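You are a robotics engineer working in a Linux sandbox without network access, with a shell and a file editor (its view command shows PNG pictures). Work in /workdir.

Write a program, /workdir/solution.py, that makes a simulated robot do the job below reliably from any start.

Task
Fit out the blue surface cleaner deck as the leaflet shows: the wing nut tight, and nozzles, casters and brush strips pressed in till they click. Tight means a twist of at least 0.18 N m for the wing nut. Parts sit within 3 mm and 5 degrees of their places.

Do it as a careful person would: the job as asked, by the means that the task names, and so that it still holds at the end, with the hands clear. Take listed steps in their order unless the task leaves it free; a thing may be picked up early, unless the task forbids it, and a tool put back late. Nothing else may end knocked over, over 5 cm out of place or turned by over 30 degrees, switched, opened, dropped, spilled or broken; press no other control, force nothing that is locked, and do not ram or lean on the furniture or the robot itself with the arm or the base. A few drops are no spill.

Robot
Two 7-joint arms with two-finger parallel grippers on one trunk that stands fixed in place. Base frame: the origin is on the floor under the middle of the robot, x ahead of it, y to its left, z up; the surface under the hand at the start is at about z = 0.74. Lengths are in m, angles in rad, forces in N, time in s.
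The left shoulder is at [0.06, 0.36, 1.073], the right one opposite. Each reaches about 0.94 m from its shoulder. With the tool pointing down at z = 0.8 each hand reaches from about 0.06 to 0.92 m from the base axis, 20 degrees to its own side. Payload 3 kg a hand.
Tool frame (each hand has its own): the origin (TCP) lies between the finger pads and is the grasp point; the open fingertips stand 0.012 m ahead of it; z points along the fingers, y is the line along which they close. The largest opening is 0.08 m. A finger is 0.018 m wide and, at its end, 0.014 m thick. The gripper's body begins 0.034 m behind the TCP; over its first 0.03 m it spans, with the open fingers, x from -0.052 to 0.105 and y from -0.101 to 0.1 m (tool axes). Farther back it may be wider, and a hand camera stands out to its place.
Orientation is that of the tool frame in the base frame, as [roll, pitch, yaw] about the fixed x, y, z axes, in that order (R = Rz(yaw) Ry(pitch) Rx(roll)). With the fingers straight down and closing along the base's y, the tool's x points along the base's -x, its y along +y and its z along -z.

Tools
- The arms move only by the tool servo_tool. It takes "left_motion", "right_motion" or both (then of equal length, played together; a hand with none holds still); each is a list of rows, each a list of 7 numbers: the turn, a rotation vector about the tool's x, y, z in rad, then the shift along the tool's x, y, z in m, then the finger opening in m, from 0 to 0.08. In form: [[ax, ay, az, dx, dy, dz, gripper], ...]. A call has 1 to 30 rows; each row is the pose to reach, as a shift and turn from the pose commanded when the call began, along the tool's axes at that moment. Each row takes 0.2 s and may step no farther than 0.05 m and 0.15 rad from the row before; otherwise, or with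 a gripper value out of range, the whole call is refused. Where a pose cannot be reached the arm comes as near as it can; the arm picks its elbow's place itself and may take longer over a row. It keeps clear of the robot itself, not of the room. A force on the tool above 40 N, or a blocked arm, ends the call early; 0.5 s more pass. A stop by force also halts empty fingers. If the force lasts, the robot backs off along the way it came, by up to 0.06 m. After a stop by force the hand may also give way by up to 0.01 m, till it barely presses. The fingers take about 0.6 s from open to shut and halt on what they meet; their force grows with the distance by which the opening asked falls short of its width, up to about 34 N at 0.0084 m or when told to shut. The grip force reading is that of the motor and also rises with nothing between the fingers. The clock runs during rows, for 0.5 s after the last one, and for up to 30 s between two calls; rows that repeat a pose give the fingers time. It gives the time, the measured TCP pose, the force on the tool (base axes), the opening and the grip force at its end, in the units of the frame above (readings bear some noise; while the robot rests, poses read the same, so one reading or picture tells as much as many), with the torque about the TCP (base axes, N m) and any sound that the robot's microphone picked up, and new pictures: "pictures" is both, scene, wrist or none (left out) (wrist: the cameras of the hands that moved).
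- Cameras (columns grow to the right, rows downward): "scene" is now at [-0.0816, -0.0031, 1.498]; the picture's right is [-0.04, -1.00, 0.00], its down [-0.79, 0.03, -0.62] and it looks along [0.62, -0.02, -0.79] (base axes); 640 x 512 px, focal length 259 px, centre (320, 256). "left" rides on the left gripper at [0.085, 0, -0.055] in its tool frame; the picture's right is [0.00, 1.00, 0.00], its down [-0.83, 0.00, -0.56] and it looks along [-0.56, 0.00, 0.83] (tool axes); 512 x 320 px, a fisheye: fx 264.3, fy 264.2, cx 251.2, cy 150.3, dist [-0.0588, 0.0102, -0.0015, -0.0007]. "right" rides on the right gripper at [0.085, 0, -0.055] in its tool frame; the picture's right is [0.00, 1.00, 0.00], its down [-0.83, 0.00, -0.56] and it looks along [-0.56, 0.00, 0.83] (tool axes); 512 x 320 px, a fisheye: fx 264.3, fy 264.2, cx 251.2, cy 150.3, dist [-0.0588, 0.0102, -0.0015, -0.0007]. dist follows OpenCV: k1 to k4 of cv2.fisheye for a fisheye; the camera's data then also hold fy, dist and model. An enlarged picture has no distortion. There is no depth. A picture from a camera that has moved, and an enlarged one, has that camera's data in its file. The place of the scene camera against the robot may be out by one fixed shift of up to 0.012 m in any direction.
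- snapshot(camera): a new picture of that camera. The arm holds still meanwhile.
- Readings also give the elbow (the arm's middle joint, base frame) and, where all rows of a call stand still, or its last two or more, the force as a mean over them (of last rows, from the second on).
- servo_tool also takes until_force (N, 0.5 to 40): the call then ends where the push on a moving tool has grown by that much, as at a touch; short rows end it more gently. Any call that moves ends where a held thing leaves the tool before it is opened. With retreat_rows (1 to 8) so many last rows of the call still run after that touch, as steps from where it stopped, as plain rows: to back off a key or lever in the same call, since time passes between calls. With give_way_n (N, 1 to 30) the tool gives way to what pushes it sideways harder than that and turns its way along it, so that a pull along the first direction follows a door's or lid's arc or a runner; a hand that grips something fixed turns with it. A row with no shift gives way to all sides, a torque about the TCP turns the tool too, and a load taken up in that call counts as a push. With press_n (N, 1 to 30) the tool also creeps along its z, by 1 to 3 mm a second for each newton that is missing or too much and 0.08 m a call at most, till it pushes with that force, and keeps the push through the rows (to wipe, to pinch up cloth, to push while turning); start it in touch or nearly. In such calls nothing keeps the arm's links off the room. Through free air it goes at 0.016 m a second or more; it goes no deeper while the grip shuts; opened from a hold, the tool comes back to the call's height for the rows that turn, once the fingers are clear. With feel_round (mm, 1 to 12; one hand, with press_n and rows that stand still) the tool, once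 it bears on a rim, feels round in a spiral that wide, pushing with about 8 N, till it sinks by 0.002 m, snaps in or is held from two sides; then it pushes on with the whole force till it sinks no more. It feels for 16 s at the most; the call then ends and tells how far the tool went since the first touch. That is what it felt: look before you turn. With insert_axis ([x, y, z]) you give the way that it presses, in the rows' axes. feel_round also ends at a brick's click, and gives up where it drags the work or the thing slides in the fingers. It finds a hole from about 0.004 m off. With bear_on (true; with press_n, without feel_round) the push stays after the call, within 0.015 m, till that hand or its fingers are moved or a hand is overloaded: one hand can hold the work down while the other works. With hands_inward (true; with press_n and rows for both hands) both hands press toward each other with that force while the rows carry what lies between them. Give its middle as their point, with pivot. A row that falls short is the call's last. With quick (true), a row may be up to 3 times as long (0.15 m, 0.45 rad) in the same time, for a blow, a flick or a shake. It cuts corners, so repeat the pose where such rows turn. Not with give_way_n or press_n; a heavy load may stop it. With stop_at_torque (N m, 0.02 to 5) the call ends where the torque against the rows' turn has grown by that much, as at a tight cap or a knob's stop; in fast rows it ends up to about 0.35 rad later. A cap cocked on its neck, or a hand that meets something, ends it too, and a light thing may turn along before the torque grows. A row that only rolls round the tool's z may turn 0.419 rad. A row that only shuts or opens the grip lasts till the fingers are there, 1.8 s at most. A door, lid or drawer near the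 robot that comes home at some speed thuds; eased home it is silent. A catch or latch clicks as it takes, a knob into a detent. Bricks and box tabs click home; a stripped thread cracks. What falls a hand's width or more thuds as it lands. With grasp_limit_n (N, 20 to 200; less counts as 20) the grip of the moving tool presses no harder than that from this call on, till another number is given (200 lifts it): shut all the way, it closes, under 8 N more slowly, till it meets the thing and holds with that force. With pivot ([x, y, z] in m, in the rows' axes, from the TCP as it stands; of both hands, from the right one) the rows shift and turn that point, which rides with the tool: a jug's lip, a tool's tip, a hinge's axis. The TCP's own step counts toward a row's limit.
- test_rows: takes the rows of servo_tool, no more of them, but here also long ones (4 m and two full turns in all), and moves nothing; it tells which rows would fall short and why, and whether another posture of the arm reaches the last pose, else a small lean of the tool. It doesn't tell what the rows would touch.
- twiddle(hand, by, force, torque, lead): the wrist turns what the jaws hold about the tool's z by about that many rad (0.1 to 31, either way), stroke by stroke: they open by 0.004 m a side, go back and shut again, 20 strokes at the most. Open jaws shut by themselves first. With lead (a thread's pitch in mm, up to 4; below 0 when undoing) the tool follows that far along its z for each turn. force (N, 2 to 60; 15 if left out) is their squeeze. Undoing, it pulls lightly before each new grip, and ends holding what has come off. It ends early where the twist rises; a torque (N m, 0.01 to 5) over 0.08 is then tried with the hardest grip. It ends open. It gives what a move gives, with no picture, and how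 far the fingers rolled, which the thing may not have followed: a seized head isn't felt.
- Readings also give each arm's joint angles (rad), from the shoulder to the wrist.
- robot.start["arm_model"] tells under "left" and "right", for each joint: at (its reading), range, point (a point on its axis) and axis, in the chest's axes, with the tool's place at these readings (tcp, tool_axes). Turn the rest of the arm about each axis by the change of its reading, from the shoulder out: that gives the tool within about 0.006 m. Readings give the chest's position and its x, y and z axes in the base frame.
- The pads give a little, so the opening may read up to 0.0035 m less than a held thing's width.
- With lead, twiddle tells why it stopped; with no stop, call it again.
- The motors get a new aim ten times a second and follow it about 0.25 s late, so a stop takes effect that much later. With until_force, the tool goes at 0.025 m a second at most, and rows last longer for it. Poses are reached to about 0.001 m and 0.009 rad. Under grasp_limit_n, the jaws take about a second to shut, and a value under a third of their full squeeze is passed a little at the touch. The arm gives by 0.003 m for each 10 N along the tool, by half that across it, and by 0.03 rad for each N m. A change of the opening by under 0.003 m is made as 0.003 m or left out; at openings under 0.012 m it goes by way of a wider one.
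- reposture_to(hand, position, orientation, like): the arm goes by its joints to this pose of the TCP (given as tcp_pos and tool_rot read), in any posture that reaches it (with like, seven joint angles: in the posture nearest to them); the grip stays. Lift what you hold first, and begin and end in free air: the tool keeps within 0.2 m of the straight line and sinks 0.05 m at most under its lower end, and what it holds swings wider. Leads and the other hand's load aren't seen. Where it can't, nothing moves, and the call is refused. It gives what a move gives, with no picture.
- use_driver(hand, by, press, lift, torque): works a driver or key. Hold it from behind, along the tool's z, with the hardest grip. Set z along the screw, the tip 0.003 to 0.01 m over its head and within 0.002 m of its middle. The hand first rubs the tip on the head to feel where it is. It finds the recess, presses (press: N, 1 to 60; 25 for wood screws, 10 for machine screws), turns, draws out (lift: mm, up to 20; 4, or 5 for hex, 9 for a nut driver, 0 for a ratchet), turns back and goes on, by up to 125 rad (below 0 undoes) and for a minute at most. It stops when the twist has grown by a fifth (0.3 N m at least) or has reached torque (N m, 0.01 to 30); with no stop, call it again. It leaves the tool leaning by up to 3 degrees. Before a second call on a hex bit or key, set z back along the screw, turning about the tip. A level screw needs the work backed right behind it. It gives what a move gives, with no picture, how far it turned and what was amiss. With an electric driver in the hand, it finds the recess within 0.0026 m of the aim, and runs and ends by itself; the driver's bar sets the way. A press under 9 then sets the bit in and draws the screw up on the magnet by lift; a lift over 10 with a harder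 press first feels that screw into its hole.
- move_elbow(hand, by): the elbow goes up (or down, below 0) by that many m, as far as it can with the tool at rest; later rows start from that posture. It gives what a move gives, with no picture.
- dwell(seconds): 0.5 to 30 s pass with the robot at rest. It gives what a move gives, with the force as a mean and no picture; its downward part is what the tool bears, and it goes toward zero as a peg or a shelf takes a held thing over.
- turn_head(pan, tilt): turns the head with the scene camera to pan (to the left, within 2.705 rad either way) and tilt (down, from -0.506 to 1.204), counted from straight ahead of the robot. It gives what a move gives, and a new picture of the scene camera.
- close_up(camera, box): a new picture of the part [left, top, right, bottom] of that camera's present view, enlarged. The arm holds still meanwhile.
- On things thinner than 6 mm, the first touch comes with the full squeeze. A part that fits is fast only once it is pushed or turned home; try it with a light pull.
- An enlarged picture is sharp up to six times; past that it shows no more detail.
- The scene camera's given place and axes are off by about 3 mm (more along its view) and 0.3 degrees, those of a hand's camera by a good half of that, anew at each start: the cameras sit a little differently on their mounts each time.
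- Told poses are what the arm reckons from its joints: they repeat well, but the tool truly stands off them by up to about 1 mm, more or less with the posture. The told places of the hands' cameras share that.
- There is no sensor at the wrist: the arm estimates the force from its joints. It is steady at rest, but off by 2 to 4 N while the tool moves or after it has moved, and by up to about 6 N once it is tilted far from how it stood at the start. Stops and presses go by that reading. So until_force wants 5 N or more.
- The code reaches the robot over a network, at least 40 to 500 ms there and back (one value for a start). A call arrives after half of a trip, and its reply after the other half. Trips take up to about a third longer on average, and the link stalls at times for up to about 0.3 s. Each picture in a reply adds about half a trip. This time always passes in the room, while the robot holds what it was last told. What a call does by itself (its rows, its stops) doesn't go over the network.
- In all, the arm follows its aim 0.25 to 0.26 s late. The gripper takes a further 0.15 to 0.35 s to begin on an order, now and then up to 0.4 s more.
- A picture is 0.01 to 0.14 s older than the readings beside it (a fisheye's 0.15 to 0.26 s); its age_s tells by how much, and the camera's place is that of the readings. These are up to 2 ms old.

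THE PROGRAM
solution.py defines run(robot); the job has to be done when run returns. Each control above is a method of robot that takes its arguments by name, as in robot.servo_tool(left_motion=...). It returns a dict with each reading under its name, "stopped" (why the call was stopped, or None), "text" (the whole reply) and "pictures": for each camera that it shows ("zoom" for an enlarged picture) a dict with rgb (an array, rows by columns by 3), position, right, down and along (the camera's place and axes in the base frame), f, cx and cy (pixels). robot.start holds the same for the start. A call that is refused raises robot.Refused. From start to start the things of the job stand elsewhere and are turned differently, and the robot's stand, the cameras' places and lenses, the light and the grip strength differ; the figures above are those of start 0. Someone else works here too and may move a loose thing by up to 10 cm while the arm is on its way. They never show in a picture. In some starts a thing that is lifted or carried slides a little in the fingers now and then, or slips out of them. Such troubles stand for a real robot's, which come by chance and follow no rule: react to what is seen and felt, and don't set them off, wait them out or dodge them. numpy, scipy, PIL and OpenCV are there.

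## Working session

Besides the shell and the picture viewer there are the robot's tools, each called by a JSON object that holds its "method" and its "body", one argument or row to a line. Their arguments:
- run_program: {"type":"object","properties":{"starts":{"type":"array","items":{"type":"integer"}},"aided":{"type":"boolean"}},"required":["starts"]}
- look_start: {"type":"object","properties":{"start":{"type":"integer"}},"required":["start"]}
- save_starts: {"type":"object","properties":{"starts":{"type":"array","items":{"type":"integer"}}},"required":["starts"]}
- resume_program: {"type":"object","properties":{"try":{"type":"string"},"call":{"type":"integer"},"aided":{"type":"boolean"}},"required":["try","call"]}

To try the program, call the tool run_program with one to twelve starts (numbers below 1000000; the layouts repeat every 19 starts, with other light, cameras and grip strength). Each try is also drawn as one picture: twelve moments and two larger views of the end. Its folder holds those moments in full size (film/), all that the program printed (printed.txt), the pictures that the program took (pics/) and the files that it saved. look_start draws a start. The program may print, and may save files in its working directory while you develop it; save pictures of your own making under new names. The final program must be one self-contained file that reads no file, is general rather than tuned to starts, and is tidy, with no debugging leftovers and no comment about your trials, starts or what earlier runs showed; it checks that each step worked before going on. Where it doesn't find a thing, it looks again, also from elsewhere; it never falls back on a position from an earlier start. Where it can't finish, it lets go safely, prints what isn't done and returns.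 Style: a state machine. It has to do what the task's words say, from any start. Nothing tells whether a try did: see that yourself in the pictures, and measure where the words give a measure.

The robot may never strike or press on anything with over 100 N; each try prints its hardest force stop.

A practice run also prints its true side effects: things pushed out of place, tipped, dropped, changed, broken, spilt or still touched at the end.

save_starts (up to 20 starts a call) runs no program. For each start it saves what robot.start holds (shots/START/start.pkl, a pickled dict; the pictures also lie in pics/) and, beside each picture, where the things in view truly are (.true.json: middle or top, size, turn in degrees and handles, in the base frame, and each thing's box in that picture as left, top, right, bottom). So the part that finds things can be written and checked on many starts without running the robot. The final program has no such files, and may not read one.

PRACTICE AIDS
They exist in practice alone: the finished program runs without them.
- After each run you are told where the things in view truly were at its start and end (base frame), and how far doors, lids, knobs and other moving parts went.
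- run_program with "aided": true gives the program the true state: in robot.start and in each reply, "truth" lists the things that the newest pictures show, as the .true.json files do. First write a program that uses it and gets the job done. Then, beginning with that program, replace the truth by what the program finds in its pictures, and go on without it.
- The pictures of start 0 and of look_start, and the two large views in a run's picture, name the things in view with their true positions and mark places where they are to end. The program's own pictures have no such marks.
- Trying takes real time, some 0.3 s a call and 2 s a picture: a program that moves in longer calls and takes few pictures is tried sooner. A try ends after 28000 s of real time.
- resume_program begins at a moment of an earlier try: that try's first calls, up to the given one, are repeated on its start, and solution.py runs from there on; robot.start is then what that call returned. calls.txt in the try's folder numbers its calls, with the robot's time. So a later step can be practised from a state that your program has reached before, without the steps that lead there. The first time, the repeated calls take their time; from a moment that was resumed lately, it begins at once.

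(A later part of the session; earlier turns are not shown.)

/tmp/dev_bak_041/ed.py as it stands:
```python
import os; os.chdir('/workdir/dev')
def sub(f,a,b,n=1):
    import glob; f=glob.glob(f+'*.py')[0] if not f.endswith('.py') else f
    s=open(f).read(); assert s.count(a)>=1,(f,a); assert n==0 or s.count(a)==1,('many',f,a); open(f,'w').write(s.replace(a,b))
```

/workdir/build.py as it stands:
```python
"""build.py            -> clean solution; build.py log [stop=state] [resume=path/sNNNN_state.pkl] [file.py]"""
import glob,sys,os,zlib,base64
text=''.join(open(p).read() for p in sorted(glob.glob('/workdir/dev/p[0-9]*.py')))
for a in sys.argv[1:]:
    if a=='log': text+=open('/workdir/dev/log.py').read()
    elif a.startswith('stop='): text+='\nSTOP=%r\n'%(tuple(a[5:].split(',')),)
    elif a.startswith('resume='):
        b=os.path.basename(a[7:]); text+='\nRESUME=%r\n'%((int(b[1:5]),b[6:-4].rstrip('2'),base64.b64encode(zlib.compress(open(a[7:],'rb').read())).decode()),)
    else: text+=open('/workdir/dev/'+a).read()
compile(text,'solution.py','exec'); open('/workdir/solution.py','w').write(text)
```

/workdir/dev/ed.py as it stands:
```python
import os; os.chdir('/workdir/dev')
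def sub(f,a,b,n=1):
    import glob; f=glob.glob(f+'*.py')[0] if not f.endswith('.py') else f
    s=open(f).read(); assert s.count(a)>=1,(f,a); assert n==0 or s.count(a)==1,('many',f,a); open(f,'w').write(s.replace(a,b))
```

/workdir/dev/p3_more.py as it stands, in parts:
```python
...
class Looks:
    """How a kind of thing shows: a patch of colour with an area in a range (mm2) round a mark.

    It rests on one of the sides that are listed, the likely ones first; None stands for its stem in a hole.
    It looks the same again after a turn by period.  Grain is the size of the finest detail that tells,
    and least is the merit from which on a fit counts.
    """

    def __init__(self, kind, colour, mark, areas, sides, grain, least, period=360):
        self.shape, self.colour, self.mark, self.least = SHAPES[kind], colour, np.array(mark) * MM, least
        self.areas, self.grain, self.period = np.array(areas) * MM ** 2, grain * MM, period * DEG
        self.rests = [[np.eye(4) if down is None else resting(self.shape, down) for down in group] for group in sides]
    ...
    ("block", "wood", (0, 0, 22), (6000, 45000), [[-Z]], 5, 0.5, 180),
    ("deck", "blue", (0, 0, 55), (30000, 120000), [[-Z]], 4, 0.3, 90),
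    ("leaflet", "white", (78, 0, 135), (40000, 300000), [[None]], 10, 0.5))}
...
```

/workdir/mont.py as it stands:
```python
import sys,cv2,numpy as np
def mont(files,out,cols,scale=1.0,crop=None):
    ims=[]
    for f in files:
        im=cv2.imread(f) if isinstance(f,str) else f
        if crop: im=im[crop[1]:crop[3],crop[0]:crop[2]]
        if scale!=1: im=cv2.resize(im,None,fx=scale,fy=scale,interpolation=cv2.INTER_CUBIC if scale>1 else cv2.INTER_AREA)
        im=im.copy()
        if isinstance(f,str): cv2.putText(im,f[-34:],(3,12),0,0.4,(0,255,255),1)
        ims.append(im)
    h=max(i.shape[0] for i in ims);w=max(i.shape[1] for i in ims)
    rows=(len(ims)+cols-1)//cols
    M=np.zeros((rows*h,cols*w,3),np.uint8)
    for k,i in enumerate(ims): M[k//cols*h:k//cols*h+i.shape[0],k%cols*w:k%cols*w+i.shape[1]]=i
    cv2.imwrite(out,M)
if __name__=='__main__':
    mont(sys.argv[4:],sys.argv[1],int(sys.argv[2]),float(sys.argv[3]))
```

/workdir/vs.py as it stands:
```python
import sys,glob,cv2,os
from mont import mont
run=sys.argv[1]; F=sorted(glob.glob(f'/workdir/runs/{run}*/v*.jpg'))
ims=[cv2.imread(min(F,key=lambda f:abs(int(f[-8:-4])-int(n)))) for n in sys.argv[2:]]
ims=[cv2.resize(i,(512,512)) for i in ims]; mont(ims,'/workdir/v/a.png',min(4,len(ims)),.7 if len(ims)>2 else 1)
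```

{"method": "run_program", "body": {
  "starts": [17,16,3,12]
}}

```text
start 17: the program ran to its end; ended at 452 s after 247 calls; force stops 0; side effects: none; picture: runs/042_start17/film.png
truly, at the start (base frame, m): ball bearing middle [0.505, -0.174, 0.744], turned -45.0 degrees; spray bar middle [0.59, -0.475, 0.749], turned 140.0 degrees; wing nut middle [0.371, -0.302, 0.747], turned 88.0 degrees; cleaner nozzle middle [0.365, -0.388, 0.75], turned -91.0 degrees; cleaner nozzle middle [0.447, -0.241, 0.75], turned 142.0 degrees; stem caster middle [0.333, -0.048, 0.753], turned -106.0 degrees; stem caster middle [0.694, -0.163, 0.753], turned -3.0 degrees; stem caster middle [0.337, -0.142, 0.753], turned 162.0 degrees; stem caster middle [0.747, -0.343, 0.753], turned 129.0 degrees; brush strip middle [0.527, 0.13, 0.758], turned -8.0 degrees; brush strip middle [0.55, 0.382, 0.758], turned 169.0 degrees; brush strip middle [0.387, 0.203, 0.758], turned -93.0 degrees; brush strip middle [0.63, 0.229, 0.758], turned 173.0 degrees; parts block middle [0.545, -0.325, 0.751], turned -90.0 degrees; cleaner deck middle [0.515, -0.07, 0.79], turned -90.0 degrees; leaflet middle [0.852, 0.029, 0.873], turned -88.0 degrees
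truly, at the end (base frame, m): ball bearing middle [0.505, -0.174, 0.744], turned -45.0 degrees; spray bar middle [0.59, -0.475, 0.749], turned 140.0 degrees; wing nut middle [0.371, -0.302, 0.747], turned 88.0 degrees; cleaner nozzle middle [0.365, -0.388, 0.75], turned -91.0 degrees; cleaner nozzle middle [0.447, -0.241, 0.75], turned 142.0 degrees; stem caster middle [0.333, -0.048, 0.753], turned -106.0 degrees; stem caster middle [0.694, -0.163, 0.753], turned -3.0 degrees; stem caster middle [0.337, -0.142, 0.753], turned 162.0 degrees; stem caster middle [0.747, -0.343, 0.753], turned 129.0 degrees; brush strip middle [0.527, 0.13, 0.758], turned -8.0 degrees; brush strip middle [0.55, 0.382, 0.758], turned 169.0 degrees; brush strip middle [0.387, 0.203, 0.758], turned -93.0 degrees; brush strip middle [0.63, 0.229, 0.758], turned 173.0 degrees; pressure knob middle [0.54, 0.63, 0.825], turned -90.0 degrees; scrap tray middle [0.51, 0.83, 0.753], turned -90.0 degrees; new piston middle [0.48, 0.465, 0.772], turned -90.0 degrees
not done: bearing, bar, nut, nozzle, nozzle, caster, caster, caster, caster, strip, strip, strip, strip

start 16: the program ran to its end; ended at 496 s after 286 calls; force stops 0; side effects: none; picture: runs/042_start16/film.png
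truly, at the start (base frame, m): spray bar middle [0.63, -0.445, 0.749], turned 0.0 degrees; wing nut middle [0.486, -0.279, 0.747], turned -97.0 degrees; cleaner nozzle middle [0.56, -0.503, 0.75], turned -42.0 degrees; cleaner nozzle middle [0.884, -0.272, 0.75], turned -25.0 degrees; stem caster middle [0.521, -0.349, 0.776], turned -32.0 degrees; stem caster middle [0.712, -0.507, 0.753], turned -62.0 degrees; stem caster middle [0.691, -0.236, 0.753], turned 49.0 degrees; stem caster middle [0.454, -0.425, 0.753], turned -63.0 degrees; brush strip middle [0.652, 0.131, 0.758], turned 3.0 degrees; brush strip middle [0.61, 0.188, 0.758], turned 0.0 degrees; brush strip middle [0.586, 0.264, 0.758], turned 13.0 degrees; brush strip middle [0.56, 0.388, 0.758], turned -169.0 degrees; parts block middle [0.624, -0.347, 0.751], turned -88.0 degrees; cleaner deck middle [0.615, -0.07, 0.79], turned -90.0 degrees; new piston middle [0.58, 0.465, 0.772], turned -90.0 degrees; piston collar middle [0.58, 0.465, 0.747], turned -90.0 degrees
truly, at the end (base frame, m): spray bar middle [0.63, -0.445, 0.749], turned 0.0 degrees; wing nut middle [0.486, -0.279, 0.747], turned -97.0 degrees; cleaner nozzle middle [0.56, -0.503, 0.75], turned -42.0 degrees; cleaner nozzle middle [0.884, -0.272, 0.75], turned -25.0 degrees; stem caster middle [0.521, -0.349, 0.776], turned -32.0 degrees; stem caster middle [0.712, -0.507, 0.753], turned -62.0 degrees; stem caster middle [0.691, -0.236, 0.753], turned 49.0 degrees; stem caster middle [0.454, -0.425, 0.753], turned -63.0 degrees; brush strip middle [0.652, 0.131, 0.758], turned 3.0 degrees; brush strip middle [0.61, 0.188, 0.758], turned 0.0 degrees; brush strip middle [0.586, 0.264, 0.758], turned 13.0 degrees; brush strip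 middle [0.56, 0.388, 0.758], turned -169.0 degrees; pressure knob middle [0.64, 0.63, 0.825], turned -90.0 degrees; ceramic plunger middle [0.301, -0.99, 0.76], turned -180.0 degrees; ceramic plunger middle [0.243, -0.99, 0.76], turned -180.0 degrees
find_deck: the deck does not show from above
find_deck: the deck does not show from above
find_deck: the deck does not show from above
find_deck: the deck does not show from above
not done: bearing, bar, nut, nozzle, nozzle, caster, caster, caster, caster, strip, strip, strip, strip

start 3: the program ran to its end; ended at 587 s after 257 calls; force stops 3, the hardest at 50 N; side effects: none; picture: runs/042_start3/film.png
truly, at the start (base frame, m): ball bearing middle [0.733, -0.293, 0.744], turned -24.0 degrees; spray bar middle [0.58, -0.495, 0.749], turned 0.0 degrees; wing nut middle [0.453, -0.435, 0.747], turned 105.0 degrees; cleaner nozzle middle [0.475, -0.378, 0.75], turned -148.0 degrees; cleaner nozzle middle [0.502, -0.449, 0.75], turned 41.0 degrees; stem caster middle [0.456, -0.296, 0.753], turned -1.0 degrees; stem caster middle [0.411, -0.316, 0.753], turned 157.0 degrees; stem caster middle [0.381, -0.425, 0.753], turned -135.0 degrees; stem caster middle [0.495, -0.558, 0.753], turned 154.0 degrees; brush strip middle [0.557, 0.061, 0.758], turned -4.0 degrees; brush strip middle [0.544, 0.131, 0.758], turned 1.0 degrees; brush strip middle [0.59, 0.203, 0.758], turned 6.0 degrees; brush strip middle [0.483, 0.307, 0.758], turned -163.0 degrees; parts block middle [0.595, -0.375, 0.751], turned -90.0 degrees; cleaner deck middle [0.565, -0.12, 0.79], turned -90.0 degrees; new piston middle [0.53, 0.415, 0.772], turned -90.0 degrees
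truly, at the end (base frame, m): ball bearing middle [0.64, 0.304, 0.744], turned 98.0 degrees; spray bar middle [0.58, -0.495, 0.749], turned 0.0 degrees; wing nut middle [0.453, -0.435, 0.747], turned 105.0 degrees; cleaner nozzle middle [0.475, -0.378, 0.75], turned -148.0 degrees; cleaner nozzle middle [0.502, -0.449, 0.75], turned 41.0 degrees; stem caster middle [0.456, -0.296, 0.753], turned -1.0 degrees; stem caster middle [0.411, -0.316, 0.753], turned 157.0 degrees; stem caster middle [0.381, -0.425, 0.753], turned -135.0 degrees; stem caster middle [0.495, -0.558, 0.753], turned 154.0 degrees; brush strip middle [0.557, 0.061, 0.758], turned -4.0 degrees; brush strip middle [0.544, 0.131, 0.758], turned 1.0 degrees; brush strip middle [0.59, 0.203, 0.758], turned 6.0 degrees; brush strip middle [0.483, 0.307, 0.758], turned -163.0 degrees; pressure knob middle [0.59, 0.58, 0.825], turned -90.0 degrees; scrap tray middle [0.56, 0.78, 0.753], turned -90.0 degrees
pick: the bearing lies otherwise than it seemed
pick: the fingers did not get hold of the bearing
pick: the bearing is not where it was
seat: the bearing has slid in the fingers
seat: the bearing has slid in the fingers
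seat: the left hand did not get where it was sent
seat: the left hand did not get where it was sent
lay_down: the left hand did not get where it was sent
pick: the bearing lies otherwise than it seemed
seat: the bearing has slid in the fingers
seat: the bearing did not go home
not done: bearing, bar, nut, nozzle, nozzle, caster, caster, caster, caster, strip, strip, strip, strip

start 12: the program ran to its end; ended at 324 s after 213 calls; force stops 0; side effects: none; picture: runs/042_start12/film.png
truly, at the start (base frame, m): ball bearing middle [0.389, -0.02, 0.744], turned 101.0 degrees; spray bar middle [0.491, -0.448, 0.749], turned 20.0 degrees; wing nut middle [0.328, -0.258, 0.747], turned -130.0 degrees; cleaner nozzle middle [0.593, -0.246, 0.75], turned -83.0 degrees; cleaner nozzle middle [0.703, -0.367, 0.75], turned 93.0 degrees; stem caster middle [0.393, -0.281, 0.753], turned 112.0 degrees; stem caster middle [0.388, -0.351, 0.753], turned -78.0 degrees; stem caster middle [0.695, -0.265, 0.753], turned 38.0 degrees; stem caster middle [0.312, -0.182, 0.753], turned -57.0 degrees; brush strip middle [0.518, 0.117, 0.758], turned 1.0 degrees; brush strip middle [0.51, 0.188, 0.758], turned 0.0 degrees; brush strip middle [0.553, 0.267, 0.758], turned 16.0 degrees; brush strip middle [0.544, 0.379, 0.758], turned -166.0 degrees; cleaner deck middle [0.515, -0.07, 0.79], turned -90.0 degrees; parts block middle [0.545, -0.325, 0.751], turned -90.0 degrees; new piston middle [0.48, 0.465, 0.772], turned -90.0 degrees
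truly, at the end (base frame, m): ball bearing middle [0.389, -0.02, 0.744], turned 101.0 degrees; spray bar middle [0.491, -0.448, 0.749], turned 20.0 degrees; wing nut middle [0.328, -0.258, 0.747], turned -130.0 degrees; cleaner nozzle middle [0.593, -0.246, 0.75], turned -83.0 degrees; cleaner nozzle middle [0.703, -0.367, 0.75], turned 93.0 degrees; stem caster middle [0.393, -0.281, 0.753], turned 112.0 degrees; stem caster middle [0.388, -0.351, 0.753], turned -78.0 degrees; stem caster middle [0.695, -0.265, 0.753], turned 38.0 degrees; stem caster middle [0.312, -0.182, 0.753], turned -57.0 degrees; brush strip middle [0.518, 0.117, 0.758], turned 1.0 degrees; brush strip middle [0.51, 0.188, 0.758], turned 0.0 degrees; brush strip middle [0.553, 0.267, 0.758], turned 16.0 degrees; brush strip middle [0.544, 0.379, 0.758], turned -166.0 degrees; pressure knob middle [0.54, 0.63, 0.825], turned -90.0 degrees; scrap tray middle [0.51, 0.83, 0.753], turned -90.0 degrees; new piston middle [0.48, 0.465, 0.772], turned -90.0 degrees
not done: bearing, bar, nut, nozzle, nozzle, caster, caster, caster, caster, strip, strip, strip, strip
```

```bash
cd /workdir; for s in 17 12; do echo == $s; grep -E "aim|  [+-] |== (choose|give|lift|make)|view.*bearing" runs/042_start$s/log.txt | cut -c1-110 | sed 's/  */ /g' | awk 'NR<45' | grep -vE "\+ (strip|caster|nozzle|nut|bar|leaf|block)"; done
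```

```text
== 17
 10 12 + deck [ 0.543 -0.073 0.764] yaw 0 z [ 0. -0. 1.]
 10 12 + cradle [ 0.543 -0.073 0.719] yaw 0 z [ 0. -0. 1.]
 14 18 aim [0. 0. 0.] right
 25 49 view 21 caster 0.57/0.57/1.00 bearing 0.22/0.22/1.00 [ 0.694 -0.164 0.752]
 25 49 view 22 caster 0.45/0.50/1.00 bearing 0.18/0.18/1.00 [ 0.337 -0.143 0.752]
 27 52 aim [-0.13 -0.3 0. ] right
 36 81 aim [ 0.17 -0.3 0. ] right
 40 92 view 38 caster 0.64/0.64/1.00 bearing 0.20/0.20/1.00 [ 0.747 -0.343 0.752]
 44 98 aim [-0.12 0.12 0. ] left
 48 106 view 48 caster 0.58/0.58/1.00 bearing 0.23/0.23/1.00 [ 0.334 -0.05 0.752]
 50 109 aim [0.05 0.36 0. ] left
 54 115 aim [0.12 0.05 0. ] left
 56 117 - nozzle [ 0.446 -0.241 0.751]
 61 124 aim [ 0.03 -0.42 0. ] right
 66 131 aim [-0.12 0. 0. ] right
 69 135 view 69 bearing 0.27/0.27/1.00 [ 0.341 -0.13 0.745]
 73 142 aim [ 0. -0.12 0. ] right
 77 146 - caster [ 0.334 -0.05 0.752]
 78 147 - strip [0.554 0.382 0.758]
 79 150 view 79 bearing 0.06/0.37/0.13 [ 0.506 -0.192 0.745]
 84 157 aim [0. 0.12 0. ] left
 86 159 - caster [ 0.747 -0.343 0.752]
 90 171 view 89 caster 0.34/0.34/1.00 bearing 0.18/0.18/1.00 [ 0.33 -0.039 0.753]
 90 171 view 90 bearing 0.12/0.20/1.00 [0.5 0.102 0.745]
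 94 176 aim [-0.19 0.04 0.06] left
 97 186 view 96 caster 0.67/0.67/1.00 bearing 0.25/0.25/1.00 [ 0.335 -0.049 0.752]
 97 186 view 97 bearing 0.30/0.30/1.00 [ 0.349 -0.134 0.745]
== 12
 10 11 + deck [ 0.538 -0.071 0.763] yaw 26 z [-0. 0. 1.]
 10 11 + cradle [ 0.538 -0.071 0.719] yaw 26 z [-0. 0. 1.]
 15 17 aim [0. 0. 0.] right
 28 52 view 22 caster 0.52/0.52/1.00 bearing 0.20/0.20/1.00 [ 0.393 -0.281 0.752]
 28 52 view 23 caster 0.64/0.64/0.65 bearing 0.25/0.27/0.62 [ 0.695 -0.266 0.752]
 28 52 view 24 caster 0.54/0.54/1.00 bearing 0.20/0.20/1.00 [ 0.312 -0.182 0.752]
 28 52 view 25 caster 0.52/0.52/1.00 bearing 0.16/0.16/1.00 [ 0.388 -0.35 0.752]
 30 54 aim [-0.13 -0.3 0. ] right
 37 80 aim [ 0.17 -0.3 0. ] right
 42 91 aim [-0.12 0.12 0. ] left
 46 97 aim [0.05 0.36 0. ] left
 50 103 aim [0.12 0.05 0. ] left
 56 111 aim [ 0.03 -0.42 0. ] right
 61 116 aim [-0.12 0. 0. ] right
 63 118 view 63 bearing 0.60/0.61/0.49 [ 0.389 -0.021 0.745]
 67 122 aim [ 0. -0.12 0. ] right
 72 127 view 72 bearing 0.13/0.22/0.86 [ 0.596 -0.218 0.745]
 77 134 aim [0. 0.12 0. ] left
 81 138 - nozzle [ 0.705 -0.367 0.751]
 82 140 view 82 bearing 0.08/0.14/1.00 [0.528 0.085 0.745]
 87 148 aim [ 0.11 -0.04 0. ] right
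 96 168 view 90 caster 0.00/0.00/0.00 bearing 0.00/0.00/0.00 [ 0.801 -0.13 0.752]
 96 168 view 91 caster 0.00/0.00/0.00 bearing 0.00/0.00/0.00 [ 0.82 -0.086 0.752]
 96 168 view 92 caster 0.16/0.28/0.48 bearing 0.00/0.00/0.00 [ 0.741 -0.152 0.752]
 96 169 view 93 caster 0.00/0.00/0.00 bearing 0.00/0.00/0.00 [ 0.802 -0.082 0.752]
 96 169 view 94 caster 0.16/0.48/0.24 bearing 0.00/0.00/0.00 [0.756 0.014 0.758]
 96 169 view 95 caster 0.27/0.47/0.47 bearing 0.06/0.26/0.18 [0.748 0.02 0.753]
 96 169 view 96 bearing 0.16/0.27/0.64 [ 0.64 -0.185 0.745]
 99 172 aim [0.23 0.06 0.06] right
```

```bash
cd /workdir/dev; python - <<'EOF'
from ed import *
sub('p3_more','(30000, 120000), [[-Z]], 4','(30000, 120000), [[None]], 4')
sub('p3_more','None stands for its stem in a hole.','None stands for upright as drawn.')
EOF
cd ..; python vs.py 042_start17 55 56 77 78 86 79 69 73
```

```text
(no output)
```

View /workdir/v/a.png

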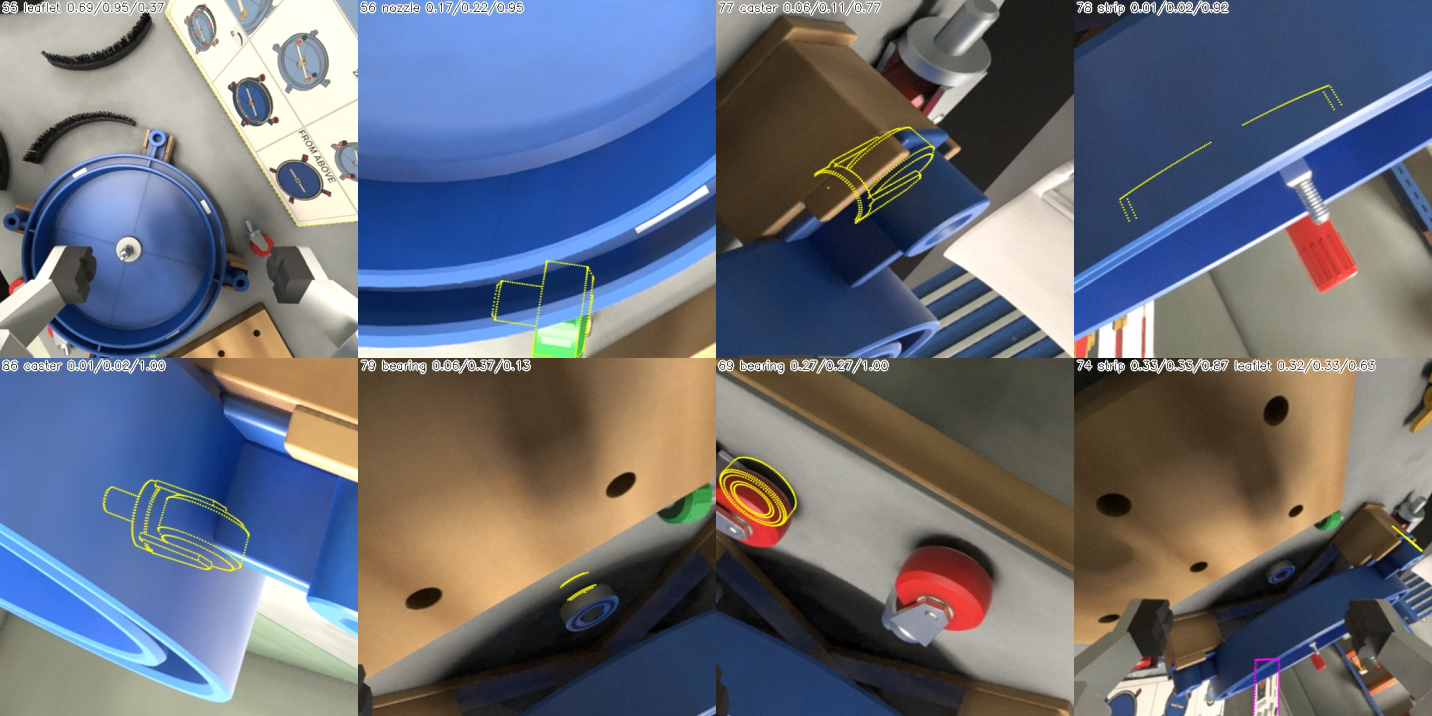

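```bash
cd /workdir; python build.py log
```

```text
(no output)
```

{"method": "run_program", "body": {
  "starts": [17,16,3,12]
}}

```text
start 17: the program ran to its end; ended at 1903 s after 832 calls; force stops 0; side effects: none; picture: runs/043_start17/film.png
truly, at the start (base frame, m): ball bearing middle [0.505, -0.174, 0.744], turned -45.0 degrees; spray bar middle [0.59, -0.475, 0.749], turned 140.0 degrees; wing nut middle [0.371, -0.302, 0.747], turned 88.0 degrees; cleaner nozzle middle [0.365, -0.388, 0.75], turned -91.0 degrees; cleaner nozzle middle [0.447, -0.241, 0.75], turned 142.0 degrees; stem caster middle [0.333, -0.048, 0.753], turned -106.0 degrees; stem caster middle [0.694, -0.163, 0.753], turned -3.0 degrees; stem caster middle [0.337, -0.142, 0.753], turned 162.0 degrees; stem caster middle [0.747, -0.343, 0.753], turned 129.0 degrees; brush strip middle [0.527, 0.13, 0.758], turned -8.0 degrees; brush strip middle [0.55, 0.382, 0.758], turned 169.0 degrees; brush strip middle [0.387, 0.203, 0.758], turned -93.0 degrees; brush strip middle [0.63, 0.229, 0.758], turned 173.0 degrees; parts block middle [0.545, -0.325, 0.751], turned -90.0 degrees; cleaner deck middle [0.515, -0.07, 0.79], turned -90.0 degrees; leaflet middle [0.852, 0.029, 0.873], turned -88.0 degrees
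truly, at the end (base frame, m): ball bearing middle [0.515, -0.07, 0.796], turned 176.0 degrees; spray bar middle [0.515, -0.07, 0.81], turned 90.0 degrees; wing nut middle [0.515, -0.07, 0.827], turned 44.0 degrees; cleaner nozzle middle [0.515, 0.021, 0.821], turned 137.0 degrees; cleaner nozzle middle [0.515, -0.163, 0.82], turned -74.0 degrees; stem caster middle [0.633, 0.042, 0.82], turned -90.0 degrees; stem caster middle [0.398, 0.042, 0.82], turned -89.0 degrees; stem caster middle [0.398, -0.192, 0.82], turned -90.0 degrees; stem caster middle [0.633, -0.192, 0.82], turned -90.0 degrees; brush strip middle [0.405, -0.07, 0.827], turned 90.0 degrees; brush strip middle [0.515, -0.181, 0.827], turned -179.0 degrees; brush strip middle [0.515, 0.04, 0.827], turned 0.0 degrees; brush strip middle [0.626, -0.07, 0.827], turned -90.0 degrees; pressure knob middle [0.54, 0.63, 0.825], turned -90.0 degrees; scrap tray middle [0.51, 0.83, 0.753], turned -90.0 degrees; new piston middle [0.48, 0.465, 0.772], turned -90.0 degrees
bearing fitted
bar fitted
pick: the fingers did not get hold of the nut
pick: the nut is not where it was
pick: the left hand did not get where it was sent
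pick: the left hand did not get where it was sent
nut fitted
nozzle fitted
nozzle fitted
caster fitted
pick: the left hand did not get where it was sent
caster fitted
pick: the left hand did not get where it was sent
caster fitted
caster fitted
strip fitted
strip fitted
strip fitted
strip fitted
all parts are fitted

start 16: the program ran to its end; ended at 1358 s after 412 calls; force stops 0; side effects: none; picture: runs/043_start16/film.png
truly, at the start (base frame, m): spray bar middle [0.63, -0.445, 0.749], turned 0.0 degrees; wing nut middle [0.486, -0.279, 0.747], turned -97.0 degrees; cleaner nozzle middle [0.56, -0.503, 0.75], turned -42.0 degrees; cleaner nozzle middle [0.884, -0.272, 0.75], turned -25.0 degrees; stem caster middle [0.521, -0.349, 0.776], turned -32.0 degrees; stem caster middle [0.712, -0.507, 0.753], turned -62.0 degrees; stem caster middle [0.691, -0.236, 0.753], turned 49.0 degrees; stem caster middle [0.454, -0.425, 0.753], turned -63.0 degrees; brush strip middle [0.652, 0.131, 0.758], turned 3.0 degrees; brush strip middle [0.61, 0.188, 0.758], turned 0.0 degrees; brush strip middle [0.586, 0.264, 0.758], turned 13.0 degrees; brush strip middle [0.56, 0.388, 0.758], turned -169.0 degrees; parts block middle [0.624, -0.347, 0.751], turned -88.0 degrees; cleaner deck middle [0.615, -0.07, 0.79], turned -90.0 degrees; new piston middle [0.58, 0.465, 0.772], turned -90.0 degrees; piston collar middle [0.58, 0.465, 0.747], turned -90.0 degrees
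truly, at the end (base frame, m): ball bearing middle [0.776, -0.013, 0.744], turned -153.0 degrees; spray bar middle [0.63, -0.445, 0.749], turned 0.0 degrees; wing nut middle [0.486, -0.279, 0.747], turned -97.0 degrees; cleaner nozzle middle [0.56, -0.503, 0.75], turned -42.0 degrees; cleaner nozzle middle [0.884, -0.272, 0.75], turned -25.0 degrees; stem caster middle [0.521, -0.349, 0.776], turned -32.0 degrees; stem caster middle [0.712, -0.507, 0.753], turned -62.0 degrees; stem caster middle [0.691, -0.236, 0.753], turned 49.0 degrees; stem caster middle [0.454, -0.425, 0.753], turned -63.0 degrees; brush strip middle [0.652, 0.131, 0.758], turned 3.0 degrees; brush strip middle [0.61, 0.188, 0.758], turned 0.0 degrees; brush strip middle [0.586, 0.264, 0.758], turned 13.0 degrees; brush strip middle [0.56, 0.388, 0.758], turned -169.0 degrees; pressure knob middle [0.64, 0.63, 0.825], turned -90.0 degrees; ceramic plunger middle [0.301, -0.99, 0.76], turned -180.0 degrees; ceramic plunger middle [0.243, -0.99, 0.76], turned -180.0 degrees
pick: the fingers did not get hold of the bearing
pick: the bearing is not where it was
make_room: no hand gets at the bearing
make_room: no hand gets at the bearing
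make_room: no hand gets at the bearing
make_room: no hand gets at the bearing
pick: the bearing is not where it was
pick: the bearing is not where it was
make_room: no hand gets at the bearing
make_room: no hand gets at the bearing
make_room: no hand gets at the bearing
pick: the bearing is not where it was
make_room: no hand gets at the bearing
make_room: no hand gets at the bearing
make_room: no hand gets at the bearing
not done: bearing, bar, nut, nozzle, nozzle, caster, caster, caster, caster, strip, strip, strip, strip

start 3: the program ran to its end; ended at 1185 s after 612 calls; force stops 0; side effects: none; picture: runs/043_start3/film.png
truly, at the start (base frame, m): ball bearing middle [0.733, -0.293, 0.744], turned -24.0 degrees; spray bar middle [0.58, -0.495, 0.749], turned 0.0 degrees; wing nut middle [0.453, -0.435, 0.747], turned 105.0 degrees; cleaner nozzle middle [0.475, -0.378, 0.75], turned -148.0 degrees; cleaner nozzle middle [0.502, -0.449, 0.75], turned 41.0 degrees; stem caster middle [0.456, -0.296, 0.753], turned -1.0 degrees; stem caster middle [0.411, -0.316, 0.753], turned 157.0 degrees; stem caster middle [0.381, -0.425, 0.753], turned -135.0 degrees; stem caster middle [0.495, -0.558, 0.753], turned 154.0 degrees; brush strip middle [0.557, 0.061, 0.758], turned -4.0 degrees; brush strip middle [0.544, 0.131, 0.758], turned 1.0 degrees; brush strip middle [0.59, 0.203, 0.758], turned 6.0 degrees; brush strip middle [0.483, 0.307, 0.758], turned -163.0 degrees; parts block middle [0.595, -0.375, 0.751], turned -90.0 degrees; cleaner deck middle [0.565, -0.12, 0.79], turned -90.0 degrees; new piston middle [0.53, 0.415, 0.772], turned -90.0 degrees
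truly, at the end (base frame, m): ball bearing middle [0.565, -0.12, 0.796], turned -3.0 degrees; spray bar middle [0.565, -0.12, 0.81], turned 90.0 degrees; wing nut middle [0.565, -0.12, 0.827], turned 107.0 degrees; cleaner nozzle middle [0.566, -0.028, 0.82], turned 33.0 degrees; cleaner nozzle middle [0.564, -0.212, 0.82], turned -163.0 degrees; stem caster middle [0.448, -0.007, 0.82], turned -90.0 degrees; stem caster middle [0.447, -0.242, 0.82], turned -90.0 degrees; stem caster middle [0.682, -0.007, 0.82], turned -90.0 degrees; stem caster middle [0.682, -0.242, 0.82], turned -90.0 degrees; brush strip middle [0.454, -0.12, 0.827], turned 90.0 degrees; brush strip middle [0.675, -0.12, 0.827], turned -91.0 degrees; brush strip middle [0.565, -0.23, 0.827], turned 179.0 degrees; brush strip middle [0.565, -0.009, 0.827], turned 0.0 degrees; pressure knob middle [0.59, 0.58, 0.825], turned -90.0 degrees; scrap tray middle [0.56, 0.78, 0.753], turned -90.0 degrees
bearing fitted
bar fitted
nut fitted
pick: the nozzle is not where it was
nozzle fitted
nozzle fitted
caster fitted
caster fitted
caster fitted
caster fitted
strip fitted
strip fitted
strip fitted
strip fitted
all parts are fitted

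start 12: the program ran to its end; ended at 1609 s after 806 calls; force stops 0; side effects: none; picture: runs/043_start12/film.png
truly, at the start (base frame, m): ball bearing middle [0.389, -0.02, 0.744], turned 101.0 degrees; spray bar middle [0.491, -0.448, 0.749], turned 20.0 degrees; wing nut middle [0.328, -0.258, 0.747], turned -130.0 degrees; cleaner nozzle middle [0.593, -0.246, 0.75], turned -83.0 degrees; cleaner nozzle middle [0.703, -0.367, 0.75], turned 93.0 degrees; stem caster middle [0.393, -0.281, 0.753], turned 112.0 degrees; stem caster middle [0.388, -0.351, 0.753], turned -78.0 degrees; stem caster middle [0.695, -0.265, 0.753], turned 38.0 degrees; stem caster middle [0.312, -0.182, 0.753], turned -57.0 degrees; brush strip middle [0.518, 0.117, 0.758], turned 1.0 degrees; brush strip middle [0.51, 0.188, 0.758], turned 0.0 degrees; brush strip middle [0.553, 0.267, 0.758], turned 16.0 degrees; brush strip middle [0.544, 0.379, 0.758], turned -166.0 degrees; cleaner deck middle [0.515, -0.07, 0.79], turned -90.0 degrees; parts block middle [0.545, -0.325, 0.751], turned -90.0 degrees; new piston middle [0.48, 0.465, 0.772], turned -90.0 degrees
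truly, at the end (base frame, m): ball bearing middle [0.516, -0.07, 0.796], turned 162.0 degrees; spray bar middle [0.516, -0.07, 0.81], turned 89.0 degrees; wing nut middle [0.516, -0.07, 0.827], turned 49.0 degrees; cleaner nozzle middle [0.515, -0.162, 0.82], turned -34.0 degrees; cleaner nozzle middle [0.517, 0.022, 0.82], turned -31.0 degrees; stem caster middle [0.633, 0.043, 0.82], turned -90.0 degrees; stem caster middle [0.633, -0.192, 0.82], turned -90.0 degrees; stem caster middle [0.398, -0.192, 0.82], turned -90.0 degrees; stem caster middle [0.398, 0.043, 0.82], turned -90.0 degrees; brush strip middle [0.405, -0.07, 0.827], turned 90.0 degrees; brush strip middle [0.515, 0.041, 0.827], turned -1.0 degrees; brush strip middle [0.626, -0.07, 0.827], turned -90.0 degrees; brush strip middle [0.516, -0.181, 0.827], turned 180.0 degrees; pressure knob middle [0.54, 0.63, 0.825], turned -90.0 degrees; scrap tray middle [0.51, 0.83, 0.753], turned -90.0 degrees; new piston middle [0.48, 0.465, 0.772], turned -90.0 degrees
bearing fitted
bar fitted
lay_down: the right hand did not get where it was sent
nut fitted
nozzle fitted
nozzle fitted
caster fitted
caster fitted
hand_over: the caster has slid in the fingers
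caster fitted
caster fitted
strip fitted
strip fitted
strip fitted
strip fitted
all parts are fitted
```

```bash
cd /workdir; wc -l dev/p*.py solution.py; ls runs | tail -8; cat lg.sh; cat ll.sh
```

```text
   245 dev/p1_geom.py
   151 dev/p2_shapes.py
   177 dev/p3_fit.py
   219 dev/p3_more.py
   116 dev/p4_arm.py
   156 dev/p5_rig.py
   192 dev/p6_room.py
   261 dev/p7_plan.py
   397 dev/p8_bench.py
   619 dev/p9_job.py
  2658 solution.py
  5191 total
042_start12
042_start16
042_start17
042_start3
043_start12
043_start16
043_start17
043_start3
#!/bin/bash
# lg.sh RUN [from-call] [to-call] : brief log
awk -v a=${2:-0} -v b=${3:-99999} '$1>=a && $1<=b' /workdir/runs/$1*/log.txt | grep -E "== (pick|hand_over|seat|lay_down|make_room|search|lift_deck|uncover|lower_deck|check_deck|tighten|give_up)|##|Error" | cut -c1-150 | sed 's/  */ /g'
#!/bin/bash
awk -v a=${2:-0} -v b=${3:-99999} '$1>=a && $1<=b' /workdir/runs/$1*/log.txt | sed "s/[a-z]* joints allow.*]//" | cut -c1-5,12-190 | sed 's/  */ /g'
```

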